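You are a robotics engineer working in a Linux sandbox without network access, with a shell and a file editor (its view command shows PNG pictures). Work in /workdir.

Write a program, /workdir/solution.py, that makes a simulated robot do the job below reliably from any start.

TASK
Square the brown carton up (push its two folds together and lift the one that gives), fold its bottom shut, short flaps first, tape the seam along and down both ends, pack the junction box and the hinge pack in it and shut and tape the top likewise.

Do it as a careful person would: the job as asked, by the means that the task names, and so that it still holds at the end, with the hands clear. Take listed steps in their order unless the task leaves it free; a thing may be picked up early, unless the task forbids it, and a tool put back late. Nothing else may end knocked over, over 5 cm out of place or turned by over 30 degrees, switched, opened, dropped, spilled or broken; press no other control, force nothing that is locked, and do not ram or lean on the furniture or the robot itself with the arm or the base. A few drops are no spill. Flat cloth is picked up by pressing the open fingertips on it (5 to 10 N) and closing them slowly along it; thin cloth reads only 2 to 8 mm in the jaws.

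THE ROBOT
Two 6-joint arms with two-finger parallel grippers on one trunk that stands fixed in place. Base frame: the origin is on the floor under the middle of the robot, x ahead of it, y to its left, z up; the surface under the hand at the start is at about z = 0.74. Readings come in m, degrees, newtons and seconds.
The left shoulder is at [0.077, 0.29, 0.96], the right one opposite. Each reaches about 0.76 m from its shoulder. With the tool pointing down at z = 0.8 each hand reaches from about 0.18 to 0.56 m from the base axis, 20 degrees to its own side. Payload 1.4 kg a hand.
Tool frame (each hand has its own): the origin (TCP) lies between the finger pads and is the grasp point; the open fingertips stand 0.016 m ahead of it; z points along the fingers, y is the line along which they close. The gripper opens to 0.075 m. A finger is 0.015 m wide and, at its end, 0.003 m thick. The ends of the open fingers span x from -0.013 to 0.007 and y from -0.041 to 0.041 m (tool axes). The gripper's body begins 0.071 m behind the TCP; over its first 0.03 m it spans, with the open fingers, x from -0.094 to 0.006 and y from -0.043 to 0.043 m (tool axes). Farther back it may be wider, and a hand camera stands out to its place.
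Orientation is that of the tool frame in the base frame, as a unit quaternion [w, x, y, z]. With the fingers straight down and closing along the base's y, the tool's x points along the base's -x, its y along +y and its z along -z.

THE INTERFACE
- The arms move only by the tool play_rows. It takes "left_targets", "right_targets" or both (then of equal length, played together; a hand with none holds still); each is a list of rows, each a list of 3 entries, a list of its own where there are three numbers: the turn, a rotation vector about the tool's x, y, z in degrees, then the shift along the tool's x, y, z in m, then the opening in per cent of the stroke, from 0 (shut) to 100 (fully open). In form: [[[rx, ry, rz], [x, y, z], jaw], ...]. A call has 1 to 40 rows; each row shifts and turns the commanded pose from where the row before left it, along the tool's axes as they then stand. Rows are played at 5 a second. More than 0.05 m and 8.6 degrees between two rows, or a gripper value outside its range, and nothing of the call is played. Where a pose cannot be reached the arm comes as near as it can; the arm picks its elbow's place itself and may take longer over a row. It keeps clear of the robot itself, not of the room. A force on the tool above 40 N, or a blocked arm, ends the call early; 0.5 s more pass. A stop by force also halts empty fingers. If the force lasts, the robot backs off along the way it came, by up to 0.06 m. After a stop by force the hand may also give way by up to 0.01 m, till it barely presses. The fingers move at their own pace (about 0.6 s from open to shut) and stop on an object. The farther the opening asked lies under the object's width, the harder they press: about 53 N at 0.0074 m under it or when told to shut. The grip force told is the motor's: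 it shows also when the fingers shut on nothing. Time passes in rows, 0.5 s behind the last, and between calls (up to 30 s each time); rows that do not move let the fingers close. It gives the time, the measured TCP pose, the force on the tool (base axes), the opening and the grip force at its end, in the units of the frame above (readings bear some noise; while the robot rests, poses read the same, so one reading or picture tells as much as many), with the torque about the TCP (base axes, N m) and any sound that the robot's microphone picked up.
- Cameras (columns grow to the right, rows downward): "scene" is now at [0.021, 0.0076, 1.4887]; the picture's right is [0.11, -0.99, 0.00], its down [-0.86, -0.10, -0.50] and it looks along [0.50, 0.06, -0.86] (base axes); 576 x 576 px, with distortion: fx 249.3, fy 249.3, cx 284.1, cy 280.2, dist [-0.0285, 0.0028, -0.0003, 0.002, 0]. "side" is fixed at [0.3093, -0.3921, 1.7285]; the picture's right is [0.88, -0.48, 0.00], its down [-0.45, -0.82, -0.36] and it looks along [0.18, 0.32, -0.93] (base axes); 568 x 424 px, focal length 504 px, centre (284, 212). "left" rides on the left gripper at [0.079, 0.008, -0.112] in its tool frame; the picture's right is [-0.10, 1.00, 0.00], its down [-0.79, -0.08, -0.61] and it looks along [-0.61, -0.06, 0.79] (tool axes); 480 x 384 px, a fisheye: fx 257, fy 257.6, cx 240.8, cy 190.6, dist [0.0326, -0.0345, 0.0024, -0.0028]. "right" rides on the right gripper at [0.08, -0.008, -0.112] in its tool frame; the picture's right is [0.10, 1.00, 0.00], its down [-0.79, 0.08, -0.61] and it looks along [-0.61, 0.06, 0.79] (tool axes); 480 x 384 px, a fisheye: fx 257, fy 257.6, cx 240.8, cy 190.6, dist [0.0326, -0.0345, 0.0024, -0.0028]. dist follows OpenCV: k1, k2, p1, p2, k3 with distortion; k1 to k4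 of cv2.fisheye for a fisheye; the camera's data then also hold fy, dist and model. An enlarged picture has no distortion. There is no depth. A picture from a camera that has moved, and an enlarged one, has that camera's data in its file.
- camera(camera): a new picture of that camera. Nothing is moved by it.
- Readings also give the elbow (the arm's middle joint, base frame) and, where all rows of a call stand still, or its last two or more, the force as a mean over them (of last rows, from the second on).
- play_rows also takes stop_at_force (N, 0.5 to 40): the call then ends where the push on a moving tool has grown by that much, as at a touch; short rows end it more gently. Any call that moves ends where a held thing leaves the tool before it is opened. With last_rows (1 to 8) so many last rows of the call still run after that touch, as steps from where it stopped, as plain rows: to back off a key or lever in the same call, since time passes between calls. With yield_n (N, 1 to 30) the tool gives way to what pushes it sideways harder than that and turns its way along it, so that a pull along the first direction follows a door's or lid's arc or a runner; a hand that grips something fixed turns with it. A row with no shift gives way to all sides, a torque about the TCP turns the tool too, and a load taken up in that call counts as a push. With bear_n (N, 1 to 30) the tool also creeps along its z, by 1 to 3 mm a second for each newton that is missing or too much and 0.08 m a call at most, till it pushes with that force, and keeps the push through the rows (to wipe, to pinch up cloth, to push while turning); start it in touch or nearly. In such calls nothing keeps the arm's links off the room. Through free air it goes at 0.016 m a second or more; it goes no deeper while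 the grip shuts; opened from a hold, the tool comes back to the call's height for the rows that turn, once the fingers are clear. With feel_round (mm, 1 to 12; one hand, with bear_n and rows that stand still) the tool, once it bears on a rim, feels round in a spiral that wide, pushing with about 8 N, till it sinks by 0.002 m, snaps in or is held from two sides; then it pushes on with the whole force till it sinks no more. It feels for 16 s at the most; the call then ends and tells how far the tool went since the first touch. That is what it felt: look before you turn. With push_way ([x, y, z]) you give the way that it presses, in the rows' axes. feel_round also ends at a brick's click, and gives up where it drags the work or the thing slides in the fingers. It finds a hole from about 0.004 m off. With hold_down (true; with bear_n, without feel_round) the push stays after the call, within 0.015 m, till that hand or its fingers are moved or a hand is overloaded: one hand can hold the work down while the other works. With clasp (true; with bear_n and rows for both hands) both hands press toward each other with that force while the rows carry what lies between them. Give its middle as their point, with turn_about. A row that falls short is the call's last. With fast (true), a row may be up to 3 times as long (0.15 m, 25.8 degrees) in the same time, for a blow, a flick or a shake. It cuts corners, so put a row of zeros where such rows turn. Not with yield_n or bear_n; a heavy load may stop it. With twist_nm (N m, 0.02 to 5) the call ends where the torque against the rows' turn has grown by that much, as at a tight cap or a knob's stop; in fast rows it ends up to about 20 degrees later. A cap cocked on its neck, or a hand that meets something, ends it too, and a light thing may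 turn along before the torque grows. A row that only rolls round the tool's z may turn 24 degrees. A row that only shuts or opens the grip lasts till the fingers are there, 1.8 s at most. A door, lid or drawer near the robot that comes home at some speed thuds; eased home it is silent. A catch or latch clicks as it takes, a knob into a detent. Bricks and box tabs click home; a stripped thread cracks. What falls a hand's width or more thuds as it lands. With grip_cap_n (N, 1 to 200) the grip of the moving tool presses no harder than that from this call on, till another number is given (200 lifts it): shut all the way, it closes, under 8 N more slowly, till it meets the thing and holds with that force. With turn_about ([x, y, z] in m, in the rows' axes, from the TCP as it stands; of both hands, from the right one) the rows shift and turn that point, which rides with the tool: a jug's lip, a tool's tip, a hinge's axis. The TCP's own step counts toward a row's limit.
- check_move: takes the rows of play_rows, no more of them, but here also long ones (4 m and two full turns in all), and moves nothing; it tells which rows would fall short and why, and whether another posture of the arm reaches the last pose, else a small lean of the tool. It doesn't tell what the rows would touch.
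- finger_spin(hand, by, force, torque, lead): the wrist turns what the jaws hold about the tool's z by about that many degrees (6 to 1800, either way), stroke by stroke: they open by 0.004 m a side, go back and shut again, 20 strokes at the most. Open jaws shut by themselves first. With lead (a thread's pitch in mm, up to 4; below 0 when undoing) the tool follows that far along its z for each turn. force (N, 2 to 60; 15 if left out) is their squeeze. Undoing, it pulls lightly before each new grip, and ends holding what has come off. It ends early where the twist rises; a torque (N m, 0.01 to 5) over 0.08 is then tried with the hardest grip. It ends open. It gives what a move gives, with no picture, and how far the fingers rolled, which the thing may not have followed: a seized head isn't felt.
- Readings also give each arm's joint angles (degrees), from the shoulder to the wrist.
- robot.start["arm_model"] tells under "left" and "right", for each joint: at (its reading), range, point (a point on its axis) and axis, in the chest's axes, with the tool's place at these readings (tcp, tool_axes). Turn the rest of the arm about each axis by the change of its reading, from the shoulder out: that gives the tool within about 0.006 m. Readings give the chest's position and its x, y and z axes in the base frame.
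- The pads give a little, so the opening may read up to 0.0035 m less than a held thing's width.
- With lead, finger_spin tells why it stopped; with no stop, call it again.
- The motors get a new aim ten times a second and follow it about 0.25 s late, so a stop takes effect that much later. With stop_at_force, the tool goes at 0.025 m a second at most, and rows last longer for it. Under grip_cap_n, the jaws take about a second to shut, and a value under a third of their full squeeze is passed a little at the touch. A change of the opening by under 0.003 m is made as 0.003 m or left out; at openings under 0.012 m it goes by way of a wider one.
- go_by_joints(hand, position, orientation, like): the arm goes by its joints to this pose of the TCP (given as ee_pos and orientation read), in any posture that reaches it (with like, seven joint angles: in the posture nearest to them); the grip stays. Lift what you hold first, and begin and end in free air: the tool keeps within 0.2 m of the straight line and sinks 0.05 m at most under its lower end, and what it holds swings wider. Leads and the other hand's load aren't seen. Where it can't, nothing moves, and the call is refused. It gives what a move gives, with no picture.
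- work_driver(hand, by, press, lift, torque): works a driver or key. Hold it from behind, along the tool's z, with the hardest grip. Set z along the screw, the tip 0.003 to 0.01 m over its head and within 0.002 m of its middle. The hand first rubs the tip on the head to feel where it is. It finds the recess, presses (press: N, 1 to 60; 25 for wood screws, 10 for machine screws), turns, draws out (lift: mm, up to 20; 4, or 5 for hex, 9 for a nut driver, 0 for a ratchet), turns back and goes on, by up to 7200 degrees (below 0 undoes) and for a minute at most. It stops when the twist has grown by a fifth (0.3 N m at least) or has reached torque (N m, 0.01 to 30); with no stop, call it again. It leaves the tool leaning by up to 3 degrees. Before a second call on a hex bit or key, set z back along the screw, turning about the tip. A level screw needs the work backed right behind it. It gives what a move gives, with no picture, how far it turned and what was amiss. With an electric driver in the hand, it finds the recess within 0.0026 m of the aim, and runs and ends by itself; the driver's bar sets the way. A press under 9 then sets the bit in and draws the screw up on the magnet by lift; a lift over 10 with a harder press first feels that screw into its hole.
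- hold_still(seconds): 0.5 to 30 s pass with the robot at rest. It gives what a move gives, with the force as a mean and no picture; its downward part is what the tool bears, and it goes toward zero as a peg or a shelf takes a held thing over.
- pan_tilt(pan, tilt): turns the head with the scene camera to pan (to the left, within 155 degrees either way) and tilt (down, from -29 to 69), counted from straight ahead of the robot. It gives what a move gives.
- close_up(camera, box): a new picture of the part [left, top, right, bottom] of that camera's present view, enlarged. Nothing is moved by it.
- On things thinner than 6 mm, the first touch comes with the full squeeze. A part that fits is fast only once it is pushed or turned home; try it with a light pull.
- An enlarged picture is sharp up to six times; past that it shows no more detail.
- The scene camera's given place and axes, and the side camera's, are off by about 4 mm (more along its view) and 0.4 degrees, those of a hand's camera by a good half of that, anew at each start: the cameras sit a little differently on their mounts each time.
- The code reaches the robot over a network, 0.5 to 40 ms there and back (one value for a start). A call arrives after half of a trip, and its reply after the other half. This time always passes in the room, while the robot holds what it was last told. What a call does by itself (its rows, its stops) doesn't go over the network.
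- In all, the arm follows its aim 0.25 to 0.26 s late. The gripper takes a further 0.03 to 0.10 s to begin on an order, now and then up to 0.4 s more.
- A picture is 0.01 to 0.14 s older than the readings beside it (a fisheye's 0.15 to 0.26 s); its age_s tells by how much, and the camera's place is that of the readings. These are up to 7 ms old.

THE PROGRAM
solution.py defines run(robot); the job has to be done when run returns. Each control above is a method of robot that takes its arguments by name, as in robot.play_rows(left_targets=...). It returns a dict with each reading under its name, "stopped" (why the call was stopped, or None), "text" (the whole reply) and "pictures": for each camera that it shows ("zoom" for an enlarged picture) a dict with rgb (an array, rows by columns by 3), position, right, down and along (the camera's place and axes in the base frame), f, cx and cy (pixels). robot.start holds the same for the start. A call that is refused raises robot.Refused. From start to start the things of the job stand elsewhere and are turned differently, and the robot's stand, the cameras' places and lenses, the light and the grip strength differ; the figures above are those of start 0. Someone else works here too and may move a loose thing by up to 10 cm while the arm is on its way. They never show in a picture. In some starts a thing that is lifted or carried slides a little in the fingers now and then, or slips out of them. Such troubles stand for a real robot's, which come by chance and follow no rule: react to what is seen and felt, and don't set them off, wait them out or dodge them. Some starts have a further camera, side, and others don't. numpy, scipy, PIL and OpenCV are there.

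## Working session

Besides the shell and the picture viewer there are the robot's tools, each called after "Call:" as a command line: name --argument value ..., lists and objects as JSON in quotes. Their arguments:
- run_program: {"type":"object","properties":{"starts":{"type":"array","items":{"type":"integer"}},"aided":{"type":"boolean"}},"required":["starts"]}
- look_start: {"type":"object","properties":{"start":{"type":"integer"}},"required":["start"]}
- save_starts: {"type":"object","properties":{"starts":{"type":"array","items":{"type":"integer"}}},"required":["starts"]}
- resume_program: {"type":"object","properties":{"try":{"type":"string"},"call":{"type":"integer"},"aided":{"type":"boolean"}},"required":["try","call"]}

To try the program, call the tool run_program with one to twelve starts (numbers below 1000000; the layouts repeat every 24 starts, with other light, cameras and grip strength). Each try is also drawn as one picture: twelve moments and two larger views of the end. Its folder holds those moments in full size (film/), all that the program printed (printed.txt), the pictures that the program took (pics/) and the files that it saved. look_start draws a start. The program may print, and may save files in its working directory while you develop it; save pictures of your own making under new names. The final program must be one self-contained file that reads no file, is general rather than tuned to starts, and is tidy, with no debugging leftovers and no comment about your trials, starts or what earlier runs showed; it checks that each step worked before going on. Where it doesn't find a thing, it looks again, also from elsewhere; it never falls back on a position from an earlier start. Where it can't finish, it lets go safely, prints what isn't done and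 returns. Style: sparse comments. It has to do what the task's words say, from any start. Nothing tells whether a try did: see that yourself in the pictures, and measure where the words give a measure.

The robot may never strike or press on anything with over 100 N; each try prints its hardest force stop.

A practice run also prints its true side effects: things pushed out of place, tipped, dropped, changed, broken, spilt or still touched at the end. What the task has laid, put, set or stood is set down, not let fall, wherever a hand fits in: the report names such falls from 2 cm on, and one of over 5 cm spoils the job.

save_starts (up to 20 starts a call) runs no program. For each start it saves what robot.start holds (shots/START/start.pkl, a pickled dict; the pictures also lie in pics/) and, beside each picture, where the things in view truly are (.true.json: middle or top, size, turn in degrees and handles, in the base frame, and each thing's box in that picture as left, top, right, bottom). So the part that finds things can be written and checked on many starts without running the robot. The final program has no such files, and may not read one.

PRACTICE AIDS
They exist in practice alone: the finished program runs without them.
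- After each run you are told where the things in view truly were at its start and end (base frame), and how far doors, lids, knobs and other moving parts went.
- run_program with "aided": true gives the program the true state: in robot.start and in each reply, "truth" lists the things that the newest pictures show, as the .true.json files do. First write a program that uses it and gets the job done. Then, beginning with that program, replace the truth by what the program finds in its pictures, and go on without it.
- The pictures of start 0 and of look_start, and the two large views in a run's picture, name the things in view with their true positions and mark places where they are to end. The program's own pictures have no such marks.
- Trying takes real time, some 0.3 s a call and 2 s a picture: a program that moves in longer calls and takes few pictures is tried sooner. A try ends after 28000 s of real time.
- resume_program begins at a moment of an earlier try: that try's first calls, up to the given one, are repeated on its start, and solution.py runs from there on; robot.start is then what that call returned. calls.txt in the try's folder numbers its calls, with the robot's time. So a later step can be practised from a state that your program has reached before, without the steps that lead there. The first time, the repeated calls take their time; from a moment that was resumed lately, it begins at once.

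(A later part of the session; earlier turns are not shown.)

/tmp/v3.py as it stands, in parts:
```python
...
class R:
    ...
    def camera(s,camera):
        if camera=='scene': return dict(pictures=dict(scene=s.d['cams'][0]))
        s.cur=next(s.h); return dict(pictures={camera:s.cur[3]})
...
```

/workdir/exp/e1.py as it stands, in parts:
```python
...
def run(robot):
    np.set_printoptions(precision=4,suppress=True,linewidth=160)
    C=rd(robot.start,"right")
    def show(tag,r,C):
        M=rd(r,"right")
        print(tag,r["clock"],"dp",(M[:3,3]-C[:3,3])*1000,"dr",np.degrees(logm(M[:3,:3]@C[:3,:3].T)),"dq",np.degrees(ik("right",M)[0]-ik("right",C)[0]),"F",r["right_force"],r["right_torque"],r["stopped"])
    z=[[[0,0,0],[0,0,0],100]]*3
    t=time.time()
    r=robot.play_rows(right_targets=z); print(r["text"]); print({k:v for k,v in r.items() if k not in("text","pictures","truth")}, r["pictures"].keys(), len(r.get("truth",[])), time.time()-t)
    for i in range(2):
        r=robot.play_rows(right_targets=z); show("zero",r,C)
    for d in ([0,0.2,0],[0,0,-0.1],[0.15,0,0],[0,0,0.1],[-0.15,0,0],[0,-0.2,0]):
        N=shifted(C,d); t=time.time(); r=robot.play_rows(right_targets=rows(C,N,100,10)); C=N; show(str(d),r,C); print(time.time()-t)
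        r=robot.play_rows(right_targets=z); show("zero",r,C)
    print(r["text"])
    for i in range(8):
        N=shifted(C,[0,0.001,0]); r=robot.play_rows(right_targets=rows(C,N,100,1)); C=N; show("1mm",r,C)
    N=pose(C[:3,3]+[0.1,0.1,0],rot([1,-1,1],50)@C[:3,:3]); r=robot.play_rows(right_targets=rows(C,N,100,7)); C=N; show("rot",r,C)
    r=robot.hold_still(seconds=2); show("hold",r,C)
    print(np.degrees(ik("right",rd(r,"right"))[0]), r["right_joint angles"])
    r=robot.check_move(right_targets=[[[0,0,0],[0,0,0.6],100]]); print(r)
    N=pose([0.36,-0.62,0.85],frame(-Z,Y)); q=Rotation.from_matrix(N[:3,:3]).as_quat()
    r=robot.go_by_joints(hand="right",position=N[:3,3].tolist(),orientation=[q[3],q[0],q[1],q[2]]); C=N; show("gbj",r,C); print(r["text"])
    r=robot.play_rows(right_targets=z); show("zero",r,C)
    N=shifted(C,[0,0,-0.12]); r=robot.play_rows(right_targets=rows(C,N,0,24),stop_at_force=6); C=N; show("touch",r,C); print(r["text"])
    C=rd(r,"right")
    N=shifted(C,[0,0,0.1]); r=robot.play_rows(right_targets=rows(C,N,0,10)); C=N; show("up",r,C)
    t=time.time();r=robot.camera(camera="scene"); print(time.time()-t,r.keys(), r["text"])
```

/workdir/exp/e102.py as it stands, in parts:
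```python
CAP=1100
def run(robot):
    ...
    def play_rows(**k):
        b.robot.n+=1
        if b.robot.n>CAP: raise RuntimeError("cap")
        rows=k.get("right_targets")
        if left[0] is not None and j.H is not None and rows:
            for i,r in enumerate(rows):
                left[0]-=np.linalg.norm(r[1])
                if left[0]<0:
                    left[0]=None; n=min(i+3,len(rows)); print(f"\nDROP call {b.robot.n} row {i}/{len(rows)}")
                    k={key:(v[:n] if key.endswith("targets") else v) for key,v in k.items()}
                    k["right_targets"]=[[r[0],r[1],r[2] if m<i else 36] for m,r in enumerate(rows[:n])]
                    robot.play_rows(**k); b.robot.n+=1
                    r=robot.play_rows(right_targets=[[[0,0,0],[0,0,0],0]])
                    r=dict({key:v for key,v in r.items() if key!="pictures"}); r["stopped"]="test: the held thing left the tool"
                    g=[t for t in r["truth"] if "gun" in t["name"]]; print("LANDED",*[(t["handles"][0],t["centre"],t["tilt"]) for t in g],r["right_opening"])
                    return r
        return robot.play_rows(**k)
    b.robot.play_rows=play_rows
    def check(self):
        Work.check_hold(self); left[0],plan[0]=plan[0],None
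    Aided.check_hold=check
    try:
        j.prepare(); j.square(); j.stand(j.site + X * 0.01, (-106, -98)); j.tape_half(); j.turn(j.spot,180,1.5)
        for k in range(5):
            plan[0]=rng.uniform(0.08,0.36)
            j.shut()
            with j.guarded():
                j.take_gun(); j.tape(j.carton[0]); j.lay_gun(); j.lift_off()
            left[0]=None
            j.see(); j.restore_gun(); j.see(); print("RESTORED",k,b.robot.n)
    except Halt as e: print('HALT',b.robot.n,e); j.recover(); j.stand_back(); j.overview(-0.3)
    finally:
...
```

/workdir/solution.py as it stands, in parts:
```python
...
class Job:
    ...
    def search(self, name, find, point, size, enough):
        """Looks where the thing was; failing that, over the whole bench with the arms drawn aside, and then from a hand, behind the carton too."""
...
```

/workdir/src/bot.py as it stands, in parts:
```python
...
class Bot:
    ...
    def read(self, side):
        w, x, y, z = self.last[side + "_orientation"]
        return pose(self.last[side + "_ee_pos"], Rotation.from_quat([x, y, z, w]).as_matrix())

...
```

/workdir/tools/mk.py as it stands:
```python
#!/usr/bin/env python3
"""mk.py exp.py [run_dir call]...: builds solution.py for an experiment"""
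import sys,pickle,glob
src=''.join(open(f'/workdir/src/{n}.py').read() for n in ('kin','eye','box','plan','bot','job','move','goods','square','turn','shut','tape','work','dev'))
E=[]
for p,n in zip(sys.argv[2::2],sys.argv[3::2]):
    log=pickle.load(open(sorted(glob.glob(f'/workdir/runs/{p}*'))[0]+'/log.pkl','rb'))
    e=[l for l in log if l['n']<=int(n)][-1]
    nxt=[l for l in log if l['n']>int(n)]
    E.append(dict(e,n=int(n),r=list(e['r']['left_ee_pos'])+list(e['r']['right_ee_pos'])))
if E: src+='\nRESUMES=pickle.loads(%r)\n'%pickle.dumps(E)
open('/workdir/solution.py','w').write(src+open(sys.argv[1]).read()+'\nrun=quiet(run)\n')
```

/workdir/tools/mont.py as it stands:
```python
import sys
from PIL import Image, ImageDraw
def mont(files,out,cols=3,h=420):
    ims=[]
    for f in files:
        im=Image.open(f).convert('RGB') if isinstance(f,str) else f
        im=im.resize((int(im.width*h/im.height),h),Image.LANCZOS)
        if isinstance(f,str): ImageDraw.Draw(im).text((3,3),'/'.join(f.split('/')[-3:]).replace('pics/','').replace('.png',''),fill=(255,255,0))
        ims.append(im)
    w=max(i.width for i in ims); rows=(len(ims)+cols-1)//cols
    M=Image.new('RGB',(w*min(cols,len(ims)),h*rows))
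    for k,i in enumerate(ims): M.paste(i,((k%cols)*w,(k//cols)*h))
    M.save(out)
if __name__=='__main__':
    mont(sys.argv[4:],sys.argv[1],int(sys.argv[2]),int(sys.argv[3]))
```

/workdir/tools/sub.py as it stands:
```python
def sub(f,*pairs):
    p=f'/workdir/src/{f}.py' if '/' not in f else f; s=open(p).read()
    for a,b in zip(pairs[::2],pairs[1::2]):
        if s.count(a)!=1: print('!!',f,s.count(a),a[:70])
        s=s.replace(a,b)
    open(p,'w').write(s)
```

```bash
cd /workdir && grep -c RESTORED runs/172*/out.txt | cut -d: -f2 | tr '\n' ' '; python3 - <<'E'
exec(open('tools/sub.py').read())
sub('/workdir/exp/e102.py','''right_targets=[[[0,0,0],[0,0,0],0]])''','''right_targets=[[[0,0,0],[0,0,0],42]]*6+[[[0,0,0],[0,0,0],0]])''','else 36','else 42','range(5)','range(8)','CAP=1100','CAP=1200',
'''g=[t for t in r["truth"] if''','''b.robot.n+=1; g=[t for t in robot.camera(camera="scene")["truth"] if''')
E
python3 tools/mk.py exp/e102.py
```

```text
5 5 5 5 5 5 5 5 5 5 
```

Call:
run_program --starts '[262,240,242,244,246,248,256,258]' --aided true

```text
start 262: the program ran to its end; ended at 970 s after 540 calls; force stops 0; side effects: tape gun on the floor; picture: runs/173_start262/film.png
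truly, at the start (base frame, m): brown carton middle [0.423, -0.138, 0.749], turned -38.0 degrees; junction box middle [0.473, 0.183, 0.768], turned 28.0 degrees; brown carton inside top [0.399, -0.169, 0.821], turned -38.0 degrees; hinge pack middle [0.608, 0.173, 0.764], turned -123.0 degrees; brown carton left bottom flap middle [0.352, -0.181, 0.755], turned to 0.0 degrees (shut 90.0, open 0.0); brown carton front bottom flap middle [0.373, -0.202, 0.749], turned to 0.0 degrees (shut 90.0, open 0.0); brown carton left wall middle [0.399, -0.119, 0.755], turned to 2.0 degrees (shut 90.0, open 0.0); brown carton back bottom flap middle [0.484, -0.288, 0.758], turned to 0.0 degrees (shut 90.0, open 0.0); brown carton left top flap middle [0.447, -0.058, 0.755], turned to 0.0 degrees (shut 90.0, open 0.0); brown carton front top flap middle [0.473, -0.074, 0.749], turned to 0.0 degrees (shut 90.0, open 0.0); brown carton back wall middle [0.533, -0.224, 0.758], turned to 178.0 degrees (shut 90.0, open 0.0); brown carton back top flap middle [0.583, -0.159, 0.758], turned to 0.0 degrees (shut 90.0, open 0.0); red tape gun middle [0.412, -0.466, 0.776], turned 1.0 degrees
truly, at the end (base frame, m): brown carton middle [0.55, -0.027, 0.864], turned 66.0 degrees; junction box middle [0.506, 0.28, 0.768], turned -1.0 degrees; brown carton inside top [0.485, 0.003, 0.903], turned 66.0 degrees; hinge pack middle [0.608, 0.173, 0.764], turned -123.0 degrees
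truly, parts that move: brown carton left bottom flap turns from 90 (shut) to 0 (open) degrees: 0 at the start, 0 to 106.6 on the way, 90 at the end; brown carton front bottom flap turns from 90 (shut) to 0 (open) degrees: 0 at the start, 0 to 90.4 on the way, 90.3 at the end; brown carton left wall turns from 90 (shut) to 0 (open) degrees: 2 at the start, 2 to 135 on the way, 89.3 at the end; brown carton back bottom flap turns from 90 (shut) to 0 (open) degrees: 0 at the start, -40.8 to 90.4 on the way, 90.3 at the end; brown carton left top flap turns from 90 (shut) to 0 (open) degrees: 0 at the start, -1.4 to 0.3 on the way, -0.6 at the end; brown carton front top flap turns from 90 (shut) to 0 (open) degrees: 0 at the start, -1.4 to 2.6 on the way, 0.1 at the end; brown carton back wall turns from 90 (shut) to 0 (open) degrees: 178 at the start, 45 to 178 on the way, 90.7 at the end; brown carton back top flap turns from 90 (shut) to 0 (open) degrees: 0 at the start, -1.4 to 2.5 on the way, 0.5 at the end

start 240: the program ran to its end; ended at 1124 s after 631 calls; force stops 0; side effects: none; picture: runs/173_start240/film.png
truly, at the start (base frame, m): brown carton middle [0.459, -0.116, 0.736], turned -97.0 degrees; junction box middle [0.461, 0.146, 0.755], turned 44.0 degrees; brown carton inside top [0.42, -0.111, 0.808], turned -97.0 degrees; hinge pack middle [0.564, 0.109, 0.751], turned 101.0 degrees; brown carton back bottom flap middle [0.361, -0.245, 0.745], turned to 0.0 degrees (shut 90.0, open 0.0); brown carton back wall middle [0.442, -0.255, 0.745], turned to 178.0 degrees (shut 90.0, open 0.0); brown carton front bottom flap middle [0.378, -0.106, 0.736], turned to 0.0 degrees (shut 90.0, open 0.0); brown carton left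 bottom flap middle [0.386, -0.077, 0.742], turned to 0.0 degrees (shut 90.0, open 0.0); brown carton left wall middle [0.463, -0.086, 0.742], turned to 2.0 degrees (shut 90.0, open 0.0); brown carton back top flap middle [0.522, -0.265, 0.745], turned to 0.0 degrees (shut 90.0, open 0.0); brown carton front top flap middle [0.54, -0.126, 0.736], turned to 0.0 degrees (shut 90.0, open 0.0); brown carton left top flap middle [0.54, -0.096, 0.742], turned to 0.0 degrees (shut 90.0, open 0.0); red tape gun middle [0.483, -0.47, 0.763], turned -24.0 degrees
truly, at the end (base frame, m): brown carton middle [0.56, -0.057, 0.851], turned 73.0 degrees; junction box middle [0.508, 0.293, 0.755], turned -1.0 degrees; brown carton inside top [0.491, -0.036, 0.89], turned 73.0 degrees; hinge pack middle [0.576, 0.194, 0.751], turned 168.0 degrees; brown carton right bottom flap middle [0.51, 0.031, 0.892], turned to 90.7 degrees (shut 90.0, open 0.0); brown carton right wall middle [0.521, 0.065, 0.851], turned to 87.2 degrees (shut 90.0, open 0.0); brown carton back bottom flap middle [0.458, -0.019, 0.896], turned to 90.3 degrees (shut 90.0, open 0.0); brown carton back wall middle [0.424, -0.009, 0.851], turned to 92.8 degrees (shut 90.0, open 0.0); brown carton front bottom flap middle [0.525, -0.046, 0.896], turned to 90.3 degrees (shut 90.0, open 0.0); brown carton right top flap middle [0.521, 0.064, 0.773], turned to 0.9 degrees (shut 90.0, open 0.0); brown carton back top flap middle [0.424, -0.009, 0.769], turned to -0.0 degrees (shut 90.0, open 0.0); brown carton left bottom flap middle [0.474, -0.097, 0.892], turned to 90.0 degrees (shut 90.0, open 0.0); brown carton left wall middle [0.462, -0.13, 0.851], turned to 87.2 degrees (shut 90.0, open 0.0); brown carton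 front top flap middle [0.559, -0.057, 0.769], turned to 0.7 degrees (shut 90.0, open 0.0); brown carton left top flap middle [0.462, -0.131, 0.773], turned to -0.9 degrees (shut 90.0, open 0.0)
truly, parts that move: brown carton back bottom flap turns from 90 (shut) to 0 (open) degrees: 0 at the start, -23.8 to 90.4 on the way, 90.3 at the end; brown carton back wall turns from 90 (shut) to 0 (open) degrees: 178 at the start, 45 to 178 on the way, 92.8 at the end; brown carton front bottom flap turns from 90 (shut) to 0 (open) degrees: 0 at the start, -0.3 to 90.4 on the way, 90.3 at the end; brown carton left bottom flap turns from 90 (shut) to 0 (open) degrees: 0 at the start, 0 to 103.1 on the way, 90 at the end; brown carton left wall turns from 90 (shut) to 0 (open) degrees: 2 at the start, 2 to 135 on the way, 87.2 at the end; brown carton back top flap turns from 90 (shut) to 0 (open) degrees: 0 at the start, -4.3 to 2.5 on the way, -0 at the end; brown carton front top flap turns from 90 (shut) to 0 (open) degrees: 0 at the start, -0.9 to 4.1 on the way, 0.7 at the end; brown carton left top flap turns from 90 (shut) to 0 (open) degrees: 0 at the start, -3.2 to 0 on the way, -0.9 at the end

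start 242: the program ran to its end; ended at 1081 s after 617 calls; force stops 1, the hardest at 40 N; side effects: none; picture: runs/173_start242/film.png
truly, at the start (base frame, m): brown carton middle [0.451, -0.108, 0.742], turned -91.0 degrees; junction box middle [0.464, 0.092, 0.761], turned -3.0 degrees; brown carton inside top [0.411, -0.108, 0.814], turned -91.0 degrees; hinge pack middle [0.573, 0.054, 0.757], turned 57.0 degrees; brown carton back bottom flap middle [0.368, -0.247, 0.751], turned to 0.0 degrees (shut 90.0, open 0.0); brown carton front bottom flap middle [0.37, -0.107, 0.742], turned to 0.0 degrees (shut 90.0, open 0.0); brown carton left bottom flap middle [0.374, -0.077, 0.748], turned to 0.0 degrees (shut 90.0, open 0.0); brown carton back wall middle [0.449, -0.248, 0.751], turned to 178.0 degrees (shut 90.0, open 0.0); brown carton left wall middle [0.451, -0.078, 0.748], turned to 2.0 degrees (shut 90.0, open 0.0); brown carton back top flap middle [0.53, -0.249, 0.751], turned to 0.0 degrees (shut 90.0, open 0.0); brown carton front top flap middle [0.532, -0.109, 0.742], turned to 0.0 degrees (shut 90.0, open 0.0); brown carton left top flap middle [0.529, -0.079, 0.748], turned to 0.0 degrees (shut 90.0, open 0.0); red tape gun middle [0.415, -0.498, 0.769], turned 11.0 degrees; leaflet middle [0.757, -0.242, 0.873], turned -103.0 degrees
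truly, at the end (base frame, m): brown carton middle [0.582, -0.002, 0.857], turned 64.0 degrees; junction box middle [0.512, 0.293, 0.761], turned 1.0 degrees; brown carton inside top [0.517, 0.029, 0.896], turned 64.0 degrees; hinge pack middle [0.589, 0.181, 0.757], turned -12.0 degrees; brown carton back bottom flap middle [0.487, 0.05, 0.902], turned to 90.3 degrees (shut 90.0, open 0.0); brown carton back wall middle [0.455, 0.066, 0.857], turned to 92.8 degrees (shut 90.0, open 0.0); brown carton right bottom flap middle [0.546, 0.092, 0.899], turned to 90.0 degrees (shut 90.0, open 0.0); brown carton right wall middle [0.563, 0.124, 0.857], turned to 87.2 degrees (shut 90.0, open 0.0); brown carton front bottom flap middle [0.549, 0.013, 0.902], turned to 90.3 degrees (shut 90.0, open 0.0); brown carton left bottom flap middle [0.491, -0.028, 0.899], turned to 90.0 degrees (shut 90.0, open 0.0); brown carton back top flap middle [0.454, 0.066, 0.776], turned to -1.3 degrees (shut 90.0, open 0.0); brown carton left wall middle [0.474, -0.06, 0.857], turned to 87.2 degrees (shut 90.0, open 0.0); brown carton left top flap middle [0.474, -0.06, 0.779], turned to 0.3 degrees (shut 90.0, open 0.0); brown carton front top flap middle [0.581, -0.002, 0.776], turned to 1.3 degrees (shut 90.0, open 0.0); red tape gun middle [0.446, -0.5, 0.769], turned 12.0 degrees
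truly, parts that move: brown carton back bottom flap turns from 90 (shut) to 0 (open) degrees: 0 at the start, -38.8 to 90.4 on the way, 90.3 at the end; brown carton front bottom flap turns from 90 (shut) to 0 (open) degrees: 0 at the start, 0 to 90.4 on the way, 90.3 at the end; brown carton left bottom flap turns from 90 (shut) to 0 (open) degrees: 0 at the start, 0 to 99.7 on the way, 90 at the end; brown carton back wall turns from 90 (shut) to 0 (open) degrees: 178 at the start, 45 to 178 on the way, 92.8 at the end; brown carton left wall turns from 90 (shut) to 0 (open) degrees: 2 at the start, 2 to 135 on the way, 87.2 at the end; brown carton back top flap turns from 90 (shut) to 0 (open) degrees: 0 at the start, -3.9 to 1.5 on the way, -1.3 at the end; brown carton front top flap turns from 90 (shut) to 0 (open) degrees: 0 at the start, -2.2 to 4.8 on the way, 1.3 at the end; brown carton left top flap turns from 90 (shut) to 0 (open) degrees: 0 at the start, -3 to 0.4 on the way, 0.3 at the end

start 244: the program ran to its end; ended at 1061 s after 604 calls; force stops 0; side effects: none; picture: runs/173_start244/film.png
truly, at the start (base frame, m): brown carton middle [0.497, -0.076, 0.74], turned -59.0 degrees; junction box middle [0.411, 0.196, 0.759], turned -165.0 degrees; brown carton inside top [0.463, -0.096, 0.811], turned -59.0 degrees; hinge pack middle [0.579, 0.193, 0.755], turned -120.0 degrees; brown carton left bottom flap middle [0.415, -0.09, 0.746], turned to 0.0 degrees (shut 90.0, open 0.0); brown carton front bottom flap middle [0.427, -0.118, 0.74], turned to 0.0 degrees (shut 90.0, open 0.0); brown carton left wall middle [0.481, -0.05, 0.746], turned to 2.0 degrees (shut 90.0, open 0.0); brown carton back bottom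 flap middle [0.499, -0.238, 0.748], turned to 0.0 degrees (shut 90.0, open 0.0); brown carton back wall middle [0.569, -0.196, 0.748], turned to 178.0 degrees (shut 90.0, open 0.0); brown carton left top flap middle [0.548, -0.01, 0.746], turned to 0.0 degrees (shut 90.0, open 0.0); brown carton front top flap middle [0.567, -0.034, 0.74], turned to 0.0 degrees (shut 90.0, open 0.0); brown carton back top flap middle [0.638, -0.154, 0.748], turned to 0.0 degrees (shut 90.0, open 0.0); red tape gun middle [0.558, -0.368, 0.767], turned -9.0 degrees
truly, at the end (base frame, m): brown carton middle [0.582, -0.032, 0.854], turned 70.0 degrees; junction box middle [0.517, 0.319, 0.759], turned -178.0 degrees; brown carton inside top [0.514, -0.007, 0.894], turned 70.0 degrees; hinge pack middle [0.579, 0.193, 0.755], turned -120.0 degrees; brown carton right bottom flap middle [0.536, 0.058, 0.896], turned to 90.1 degrees (shut 90.0, open 0.0); brown carton back bottom flap middle [0.482, 0.01, 0.9], turned to 90.3 degrees (shut 90.0, open 0.0); brown carton back wall middle [0.449, 0.022, 0.854], turned to 92.5 degrees (shut 90.0, open 0.0); brown carton right wall middle [0.549, 0.091, 0.854], turned to 87.5 degrees (shut 90.0, open 0.0); brown carton front bottom flap middle [0.548, -0.02, 0.9], turned to 90.3 degrees (shut 90.0, open 0.0); brown carton back top flap middle [0.448, 0.022, 0.773], turned to -0.2 degrees (shut 90.0, open 0.0); brown carton right top flap middle [0.549, 0.09, 0.777], turned to 1.2 degrees (shut 90.0, open 0.0); brown carton left bottom flap middle [0.494, -0.067, 0.896], turned to 90.0 degrees (shut 90.0, open 0.0); brown carton left wall middle [0.481, -0.101, 0.854], turned to 87.5 degrees (shut 90.0, open 0.0); brown carton front top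 flap middle [0.581, -0.031, 0.773], turned to 0.9 degrees (shut 90.0, open 0.0); brown carton left top flap middle [0.481, -0.101, 0.777], turned to -1.0 degrees (shut 90.0, open 0.0)
truly, parts that move: brown carton left bottom flap turns from 90 (shut) to 0 (open) degrees: 0 at the start, 0 to 100.5 on the way, 90 at the end; brown carton front bottom flap turns from 90 (shut) to 0 (open) degrees: 0 at the start, -0.3 to 90.4 on the way, 90.3 at the end; brown carton left wall turns from 90 (shut) to 0 (open) degrees: 2 at the start, 2 to 135 on the way, 87.5 at the end; brown carton back bottom flap turns from 90 (shut) to 0 (open) degrees: 0 at the start, -40.7 to 90.4 on the way, 90.3 at the end; brown carton back wall turns from 90 (shut) to 0 (open) degrees: 178 at the start, 45 to 178 on the way, 92.5 at the end; brown carton left top flap turns from 90 (shut) to 0 (open) degrees: 0 at the start, -1.4 to 0 on the way, -1 at the end; brown carton front top flap turns from 90 (shut) to 0 (open) degrees: 0 at the start, -0.2 to 5.9 on the way, 0.9 at the end; brown carton back top flap turns from 90 (shut) to 0 (open) degrees: 0 at the start, -4.7 to 1.2 on the way, -0.2 at the end

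start 246: the program ran to its end; ended at 1061 s after 498 calls; force stops 1, the hardest at 40 N; side effects: none; picture: runs/173_start246/film.png
truly, at the start (base frame, m): brown carton middle [0.535, -0.228, 0.732], turned -124.0 degrees; junction box middle [0.564, -0.003, 0.752], turned -119.0 degrees; brown carton inside top [0.502, -0.206, 0.804], turned -124.0 degrees; hinge pack middle [0.673, -0.049, 0.748], turned -93.0 degrees; brown carton back bottom flap middle [0.389, -0.299, 0.741], turned to 0.0 degrees (shut 90.0, open 0.0); brown carton right bottom flap middle [0.376, -0.326, 0.735], turned to -0.0 degrees (shut 90.0, open 0.0); brown carton back wall middle [0.457, -0.344, 0.741], turned to 178.0 degrees (shut 90.0, open 0.0); brown carton front bottom flap middle [0.467, -0.183, 0.732], turned to 0.0 degrees (shut 90.0, open 0.0); brown carton back top flap middle [0.525, -0.389, 0.741], turned to 0.0 degrees (shut 90.0, open 0.0); brown carton left bottom flap middle [0.487, -0.16, 0.739], turned to 0.0 degrees (shut 90.0, open 0.0); brown carton left wall middle [0.551, -0.202, 0.739], turned to 2.0 degrees (shut 90.0, open 0.0); brown carton front top flap middle [0.602, -0.272, 0.732], turned to 0.0 degrees (shut 90.0, open 0.0); brown carton left top flap middle [0.616, -0.245, 0.739], turned to 0.0 degrees (shut 90.0, open 0.0); red tape gun middle [0.457, -0.625, 0.76], turned -14.0 degrees
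truly, at the end (base frame, m): brown carton middle [0.567, 0.049, 0.847], turned 82.0 degrees; junction box middle [0.638, 0.181, 0.752], turned -11.0 degrees; brown carton inside top [0.496, 0.06, 0.887], turned 82.0 degrees; hinge pack middle [0.521, 0.254, 0.748], turned -5.0 degrees
truly, parts that move: brown carton back bottom flap turns from 90 (shut) to 0 (open) degrees: 0 at the start, -41.3 to 90.4 on the way, 90.3 at the end; brown carton right bottom flap turns from 90 (shut) to 0 (open) degrees: -0 at the start, -0.1 to 154.4 on the way, 90.5 at the end; brown carton back wall turns from 90 (shut) to 0 (open) degrees: 178 at the start, 45 to 178 on the way, 90.5 at the end; brown carton front bottom flap turns from 90 (shut) to 0 (open) degrees: 0 at the start, 0 to 90.4 on the way, 90.3 at the end; brown carton back top flap turns from 90 (shut) to 0 (open) degrees: 0 at the start, -1.3 to 1.5 on the way, 0.5 at the end; brown carton left bottom flap turns from 90 (shut) to 0 (open) degrees: 0 at the start, 0 to 94.2 on the way, 90 at the end; brown carton left wall turns from 90 (shut) to 0 (open) degrees: 2 at the start, 2 to 135 on the way, 89.5 at the end; brown carton front top flap turns from 90 (shut) to 0 (open) degrees: 0 at the start, 0 to 2.6 on the way, 0.8 at the end

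start 248: the program ran to its end; ended at 1268 s after 688 calls; force stops 0; side effects: none; picture: runs/173_start248/film.png
truly, at the start (base frame, m): brown carton middle [0.414, 0.121, 0.75], turned -33.0 degrees; junction box middle [0.337, 0.323, 0.769], turned -11.0 degrees; brown carton inside top [0.393, 0.088, 0.821], turned -33.0 degrees; hinge pack middle [0.438, 0.363, 0.765], turned -83.0 degrees; brown carton left bottom flap middle [0.347, 0.073, 0.756], turned to 0.0 degrees (shut 90.0, open 0.0); brown carton front bottom flap middle [0.37, 0.053, 0.75], turned to 0.0 degrees (shut 90.0, open 0.0); brown carton left top flap middle [0.432, 0.202, 0.756], turned to 0.0 degrees (shut 90.0, open 0.0); brown carton left wall middle [0.389, 0.137, 0.756], turned to 2.0 degrees (shut 90.0, open 0.0); brown carton back bottom flap middle [0.486, -0.024, 0.758], turned to 0.0 degrees (shut 90.0, open 0.0); brown carton front top flap middle [0.459, 0.189, 0.75], turned to 0.0 degrees (shut 90.0, open 0.0); brown carton back wall middle [0.531, 0.044, 0.758], turned to 178.0 degrees (shut 90.0, open 0.0); brown carton back top flap middle [0.576, 0.112, 0.758], turned to 0.0 degrees (shut 90.0, open 0.0)
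truly, at the end (base frame, m): brown carton middle [0.555, -0.012, 0.864], turned 68.0 degrees; junction box middle [0.46, 0.512, 0.769], turned 29.0 degrees; brown carton inside top [0.488, 0.015, 0.904], turned 68.0 degrees; hinge pack middle [0.518, 0.416, 0.765], turned -166.0 degrees; brown carton right bottom flap middle [0.514, 0.079, 0.906], turned to 90.0 degrees (shut 90.0, open 0.0); brown carton back bottom flap middle [0.457, 0.033, 0.91], turned to 90.3 degrees (shut 90.0, open 0.0); brown carton back wall middle [0.424, 0.047, 0.864], turned to 91.9 degrees (shut 90.0, open 0.0); brown carton right wall middle [0.528, 0.112, 0.864], turned to 88.1 degrees (shut 90.0, open 0.0); brown carton front bottom flap middle [0.522, 0.002, 0.91], turned to 90.3 degrees (shut 90.0, open 0.0); brown carton left bottom flap middle [0.465, -0.044, 0.906], turned to 90.0 degrees (shut 90.0, open 0.0); brown carton back top flap middle [0.423, 0.047, 0.783], turned to -0.6 degrees (shut 90.0, open 0.0); brown carton left wall middle [0.45, -0.077, 0.864], turned to 88.1 degrees (shut 90.0, open 0.0); brown carton front top flap middle [0.554, -0.012, 0.783], turned to 1.0 degrees (shut 90.0, open 0.0); brown carton left top flap middle [0.45, -0.076, 0.787], turned to 1.0 degrees (shut 90.0, open 0.0)
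truly, parts that move: brown carton left bottom flap turns from 90 (shut) to 0 (open) degrees: 0 at the start, 0 to 96.6 on the way, 90 at the end; brown carton front bottom flap turns from 90 (shut) to 0 (open) degrees: 0 at the start, 0 to 90.3 on the way, 90.3 at the end; brown carton left top flap turns from 90 (shut) to 0 (open) degrees: 0 at the start, -6 to 1.2 on the way, 1 at the end; brown carton left wall turns from 90 (shut) to 0 (open) degrees: 2 at the start, 2 to 135 on the way, 88.1 at the end; brown carton back bottom flap turns from 90 (shut) to 0 (open) degrees: 0 at the start, -42.2 to 90.4 on the way, 90.3 at the end; brown carton front top flap turns from 90 (shut) to 0 (open) degrees: 0 at the start, -1 to 6.8 on the way, 1 at the end; brown carton back wall turns from 90 (shut) to 0 (open) degrees: 178 at the start, 45 to 178 on the way, 91.9 at the end; brown carton back top flap turns from 90 (shut) to 0 (open) degrees: 0 at the start, -6.3 to 2.2 on the way, -0.6 at the end

start 256: the program ran to its end; ended at 1067 s after 614 calls; force stops 0; side effects: none; picture: runs/173_start256/film.png
truly, at the start (base frame, m): brown carton middle [0.519, -0.291, 0.749], turned -68.0 degrees; junction box middle [0.544, -0.055, 0.769], turned 119.0 degrees; brown carton inside top [0.482, -0.306, 0.821], turned -68.0 degrees; hinge pack middle [0.698, -0.039, 0.765], turned 114.0 degrees; brown carton left bottom flap middle [0.436, -0.292, 0.756], turned to 0.0 degrees (shut 90.0, open 0.0); brown carton front bottom flap middle [0.444, -0.322, 0.749], turned to 0.0 degrees (shut 90.0, open 0.0); brown carton left wall middle [0.508, -0.263, 0.756], turned to 2.0 degrees (shut 90.0, open 0.0); brown carton back bottom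 flap middle [0.496, -0.451, 0.758], turned to 0.0 degrees (shut 90.0, open 0.0); brown carton left top flap middle [0.58, -0.234, 0.756], turned to 0.0 degrees (shut 90.0, open 0.0); brown carton front top flap middle [0.595, -0.261, 0.749], turned to 0.0 degrees (shut 90.0, open 0.0); brown carton back wall middle [0.571, -0.421, 0.758], turned to 178.0 degrees (shut 90.0, open 0.0); brown carton back top flap middle [0.647, -0.391, 0.758], turned to 0.0 degrees (shut 90.0, open 0.0)
truly, at the end (base frame, m): brown carton middle [0.599, -0.07, 0.864], turned 73.0 degrees; junction box middle [0.521, 0.219, 0.769], turned 171.0 degrees; brown carton inside top [0.53, -0.049, 0.904], turned 73.0 degrees; hinge pack middle [0.639, 0.202, 0.765], turned 171.0 degrees; brown carton right bottom flap middle [0.549, 0.018, 0.906], turned to 90.1 degrees (shut 90.0, open 0.0); brown carton back bottom flap middle [0.498, -0.032, 0.91], turned to 90.3 degrees (shut 90.0, open 0.0); brown carton back wall middle [0.464, -0.022, 0.864], turned to 92.8 degrees (shut 90.0, open 0.0); brown carton right wall middle [0.561, 0.051, 0.864], turned to 87.2 degrees (shut 90.0, open 0.0); brown carton right top flap middle [0.561, 0.051, 0.787], turned to 0.9 degrees (shut 90.0, open 0.0); brown carton back top flap middle [0.463, -0.022, 0.783], turned to -0.3 degrees (shut 90.0, open 0.0); brown carton front bottom flap middle [0.565, -0.06, 0.91], turned to 90.3 degrees (shut 90.0, open 0.0); brown carton left bottom flap middle [0.513, -0.11, 0.906], turned to 90.0 degrees (shut 90.0, open 0.0); brown carton left wall middle [0.501, -0.143, 0.864], turned to 87.2 degrees (shut 90.0, open 0.0); brown carton front top flap middle [0.598, -0.07, 0.783], turned to 1.5 degrees (shut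 90.0, open 0.0)
truly, parts that move: brown carton left bottom flap turns from 90 (shut) to 0 (open) degrees: 0 at the start, 0 to 97.5 on the way, 90 at the end; brown carton front bottom flap turns from 90 (shut) to 0 (open) degrees: 0 at the start, -0.2 to 90.4 on the way, 90.3 at the end; brown carton left wall turns from 90 (shut) to 0 (open) degrees: 2 at the start, 2 to 135 on the way, 87.2 at the end; brown carton back bottom flap turns from 90 (shut) to 0 (open) degrees: 0 at the start, -40.2 to 90.4 on the way, 90.3 at the end; brown carton left top flap turns from 90 (shut) to 0 (open) degrees: 0 at the start, -1.9 to 0 on the way, -1 at the end; brown carton front top flap turns from 90 (shut) to 0 (open) degrees: 0 at the start, 0 to 5.5 on the way, 1.5 at the end; brown carton back wall turns from 90 (shut) to 0 (open) degrees: 178 at the start, 45 to 178 on the way, 92.8 at the end; brown carton back top flap turns from 90 (shut) to 0 (open) degrees: 0 at the start, -1.9 to 1.4 on the way, -0.3 at the end

start 258: the program ran to its end; ended at 1052 s after 621 calls; force stops 0; side effects: none; picture: runs/173_start258/film.png
truly, at the start (base frame, m): junction box middle [0.468, 0.012, 0.758], turned 3.0 degrees; brown carton inside top [0.449, -0.188, 0.81], turned -71.0 degrees; hinge pack middle [0.617, 0.016, 0.754], turned 113.0 degrees; brown carton left bottom flap middle [0.403, -0.171, 0.745], turned to 0.0 degrees (shut 90.0, open 0.0); brown carton front bottom flap middle [0.409, -0.201, 0.738], turned to 0.0 degrees (shut 90.0, open 0.0); brown carton back bottom flap middle [0.454, -0.333, 0.747], turned to 0.0 degrees (shut 90.0, open 0.0); brown carton left wall middle [0.476, -0.146, 0.745], turned to 2.0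 degrees (shut 90.0, open 0.0); brown carton back wall middle [0.531, -0.307, 0.747], turned to 178.0 degrees (shut 90.0, open 0.0); brown carton left top flap middle [0.55, -0.121, 0.745], turned to 0.0 degrees (shut 90.0, open 0.0); brown carton front top flap middle [0.563, -0.148, 0.738], turned to 0.0 degrees (shut 90.0, open 0.0); brown carton back top flap middle [0.608, -0.281, 0.747], turned to 0.0 degrees (shut 90.0, open 0.0); red tape gun middle [0.453, -0.563, 0.766], turned 1.0 degrees
truly, at the end (base frame, m): brown carton middle [0.54, -0.077, 0.853], turned 65.0 degrees; junction box middle [0.512, 0.279, 0.758], turned -3.0 degrees; brown carton inside top [0.475, -0.046, 0.893], turned 65.0 degrees; hinge pack middle [0.592, 0.178, 0.754], turned 167.0 degrees; brown carton right bottom flap middle [0.503, 0.014, 0.894], turned to 90.6 degrees (shut 90.0, open 0.0); brown carton back bottom flap middle [0.442, -0.03, 0.899], turned to 90.3 degrees (shut 90.0, open 0.0); brown carton right wall middle [0.519, 0.046, 0.853], turned to 89.5 degrees (shut 90.0, open 0.0); brown carton back wall middle [0.41, -0.014, 0.853], turned to 90.5 degrees (shut 90.0, open 0.0); brown carton front bottom flap middle [0.507, -0.062, 0.899], turned to 90.3 degrees (shut 90.0, open 0.0); brown carton right top flap middle [0.519, 0.046, 0.776], turned to 1.0 degrees (shut 90.0, open 0.0); brown carton back top flap middle [0.41, -0.014, 0.772], turned to -0.3 degrees (shut 90.0, open 0.0); brown carton left bottom flap middle [0.447, -0.106, 0.895], turned to 90.0 degrees (shut 90.0, open 0.0); brown carton left wall middle [0.431, -0.138, 0.853], turned to 89.5 degrees (shut 90.0, open 0.0); brown carton front top flap middle [0.539, -0.077, 0.772], turned to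 0.9 degrees (shut 90.0, open 0.0); brown carton left top flap middle [0.431, -0.138, 0.776], turned to -0.3 degrees (shut 90.0, open 0.0)
truly, parts that move: brown carton left bottom flap turns from 90 (shut) to 0 (open) degrees: 0 at the start, 0 to 102 on the way, 90 at the end; brown carton front bottom flap turns from 90 (shut) to 0 (open) degrees: 0 at the start, -0.2 to 90.4 on the way, 90.3 at the end; brown carton back bottom flap turns from 90 (shut) to 0 (open) degrees: 0 at the start, -24.7 to 90.4 on the way, 90.3 at the end; brown carton left wall turns from 90 (shut) to 0 (open) degrees: 2 at the start, 2 to 135 on the way, 89.5 at the end; brown carton back wall turns from 90 (shut) to 0 (open) degrees: 178 at the start, 45 to 178 on the way, 90.5 at the end; brown carton left top flap turns from 90 (shut) to 0 (open) degrees: 0 at the start, -3.7 to 0 on the way, -0.3 at the end; brown carton front top flap turns from 90 (shut) to 0 (open) degrees: 0 at the start, -0.5 to 4.4 on the way, 0.9 at the end; brown carton back top flap turns from 90 (shut) to 0 (open) degrees: 0 at the start, -3.9 to 1.7 on the way, -0.3 at the end
```

```bash
cd /workdir && cp final_171.py solution.py; cat > tools/drops.py <<'E'
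import glob,re,sys
for f in sorted(glob.glob(f'/workdir/runs/{sys.argv[1]}_*/out.txt')):
    print(f.split('/')[-2])
    for part in open(f).read().split('DROP call ')[1:]:
        part=re.split('(?<=RESTORED)',part)[0]
        land=re.search(r'LANDED(.*)',part).group(1)
        op=float(land.split()[-1])
        rs=re.findall(r'restore (.*)',part)
        if op>0.012 and len(rs)<2 and 'laid' in part: print('  held',end=''); continue
        print('  ',part.split()[0],re.sub(r'0\.|[\[\],()]','',land),'|',re.sub(r'\s+',' ',rs[0]) if rs else '',len(rs),re.findall('HALT.*',part))
E
python3 tools/drops.py 173
```

```text
173_start240
  held  held  held   417  424 -168 1.089 46 -09 1.049 93 0221 | [ 0.4392 -0.4864 0.7573] [-25. 0. 0.] 2 []
  held  held  held  held173_start242
  held  held  held  held  held  held  held  held173_start244
  held  held  held  held  held  held  held   569  41 -278 1.081 447 -201 1.04 91 0219 | [ 0.5222 -0.3831 0.7645] [-9. 0. 0.] 2 []
173_start246
  held   380  453 -301 1.072 484 -227 1.021 91 023 | [ 0.8129 -0.0519 0.745 ] [-122. -2. 173.] 12 ['HALT 490 the tape gun cannot be put back']
173_start248
   296  478 -191 1.073 505 -131 1.005 90 03 | [ 0.5367 -0.3299 0.7772] [27. 0. 0.] 2 []
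   358  385 -225 1.083 426 -156 1.032 91 0232 | [ 0.5381 -0.3277 0.7772] [27. 0. 0.] 2 []
  held   459  399 -182 1.091 424 -117 1.026 92 0296 | [ 0.5349 -0.3325 0.7772] [27. 0. 0.] 2 []
   518  396 -182 1.09 423 -117 1.026 92 0293 | [ 0.5354 -0.3315 0.7772] [27. 0. 0.] 2 []
  held  held  held173_start256
  held  held  held  held  held  held  held  held173_start258
  held  held  held  held  held   501  403 -18 1.099 447 -105 1.061 90 0218 | [ 0.3749 -0.6736 0.7615] [20. 0. 0.] 2 []
  held  held173_start262
   257  464 -287 1.084 495 -218 1.027 89 0246 | [ 0.3542 -0.5504 0.7716] [6. 0. 0.] 2 []
   332  358 -329 1.053 401 -256 1.009 92 0224 | [ 0.3678 -0.497 0.7716] [-1. 0. 0.] 2 []
  held   428  36 -33 1.053 403 -257 1.008 92 0224 | [ 0.3658 -0.4971 0.7716] [-1. 0. 0.] 2 []
   482  419 -159 915 419 -209 834 90 0 | [ 0.5151 -0.1903 0.7716] [46. 0. 0.] 2 ['HALT 532 the tape gun is not to be seen']
```

```bash
cd /workdir && sed -n '/DROP call 482/,/HALT/p' runs/173_start262/out.txt | cut -c1-170; echo; sed -n '/DROP call 380/,$p' runs/173_start246/out.txt | head -24 | cut -c1-170; sed -n '/^def gst/,/^def gs(/p' src/dev.py
```

```text
DROP call 482 row 8/16
LANDED ([0.419, -0.159, 0.915], [0.419, -0.209, 0.834], 90) 0.0
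!! stopped test: the held thing left the tool
!! recover test: the held thing left the 
<carton 0.92> [492] see [ 0.483 -0.029] -115 err [ 5 3 -4] [0 0 0] a 91/91 f [90 90 90 90]/[90 90 90 91]
!! again tape gun 0.0
!! moved tape gun
restore [ 0.5151 -0.1903  0.7716] [46.  0.  0.]
berth 0 0.77 -0.04 0.74 0 27
berth 180 -6.03 -2.16 2.02 2966 7
berth -20 -7.12 -2.62 0.14 0 9
berth 20 -2.44 -1.05 -0.49 1062 11
shift 0.77 [ 0.64  0.   -0.77] [ 0.3272 -0.4872  0.7716] 0.0
aside 0
503 handle K482,-15,864 ypr67,0,-90 a89 R-141,107,-103 F-3,-1,2 o0
!! recover the handle is not in the hand
restore [ 0.4935 -0.1503  0.7716] [57.  0.  0.]
berth 0 0.86 -0.01 0.52 0 8
berth 180 -6.46 -2.3 0.76 1203 7
berth -20 -7.14 -2.62 0.14 0 9
berth 20 -2.49 -1.07 -1.06 0 12
shift 0.86 [ 0.77  0.   -0.64] [ 0.3272 -0.4872  0.7716] 0.0
aside 0
514 handle K485,3,863 ypr66,0,-90 a89 R-108,98,-85 F-2,-1,3 o0
!! recover the handle is not in the hand
!! route right 4.7 -1
*thud, thud !! again tape gun 0.0
!! moved tape gun
<tape gun 0.00> !! peer 0.0 [ 0.972 -0.056  0.772] -112
!! peer 0.0 [ 1.202 -0.454  0.772] -14
HALT 532 the tape gun is not to be seen

DROP call 380 row 7/16
LANDED ([0.453, -0.301, 1.072], [0.484, -0.227, 1.021], 91) 0.023
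*rip !! stopped test: the held thing left the tool
!! recover test: the held thing left the 
*snap, thud !! stopped stopped in row 6 (right hand): the held thing left the tool; the commanded pose is now the measured one
[394] see [ 0.539 -0.004] -96 err [ 4 7 -8] [0 0 1] a 90/90 f [90 90 90 90]/[90 90 90 91]
!! again tape gun 0.057480980557903634
!! moved tape gun
restore [ 0.8129 -0.0519  0.745 ] [-122.   -2.  173.]
berth 0 -14.85 -5.19 -3.07 0 19
berth 180 -9.18 -3.28 -1.03 2316 19
berth -20 -17.58 -6.05 -5.21 0 19
berth 20 -4.07 -1.54 -0.7 0 21
shift -4.07 [-0.34 -0.94 -0.  ] [ 0.376  -0.6142  0.7629] -13.0
!! route right 822.4 -41
!r-9 !r-17 !r-13 !r-8 !r-6 aside 0
!r-6 !r-10 !r-14 !! recover out of reach
!! route right 343.9 -42
!! again tape gun 0.4304765481393592
!! moved tape gun
restore [0.7872 0.1289 0.7541] [-113.    1. -179.]
berth 0 -19.67 -6.8 -3.07 0 19
berth 180 -11.09 -3.92 -1.03 2677 19
berth -20 -19.85 -6.8 -5.21 0 19
def gst(b, tag):
    if not b.truth: return print(b.robot.n, tag)
    G = guntruth(b); K, th, f = cartontruth(b)
    K = b.job.truly()[0]; I = lambda v: " ".join(str(int(round(x))) for x in np.ravel(v))
    print(b.robot.n, tag, "K", I(K[:2, 3] * 1000), I(heading(K[:3, 0])), "roller", I((at(inv(K) @ G, GROL) - Y * HEIGHT) * 1000), "hat", I([np.degrees(np.arctan2(G[0, 2], -G[1, 2])), np.degrees(np.arctan2(-G[2, 0], G[2, 1])), b.truth["red tape gun"]["tilt"]]), "F", I(b.force("right")),
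          "" if "red tape gun" in b.fresh else "STALE")



def gs(b, e):
```

```bash
cd /workdir && A=$(ls runs/173_start262/pics/*_zoom.png runs/173_start262/pics/*_right.png| sort | tail -17 | head -9); B=$(python3 - <<'E'
import glob
fs=sorted(glob.glob('/workdir/runs/173_start246/pics/*_zoom.png'))
print(*[f for f in fs if 405<int(f.split('/')[-1][:3])<450][-6:])
E
); echo $A $B | sed 's/[^ ]*pics.//g'; python3 tools/mont.py v/a.png 5 300 $A $B
```

```text
539_zoom.png 541_zoom.png 543_zoom.png 544_zoom.png 545_zoom.png 546_zoom.png 548_right.png 558_zoom.png 560_right.png 440_zoom.png 442_zoom.png 444_zoom.png 445_zoom.png 446_zoom.png 447_zoom.png
```

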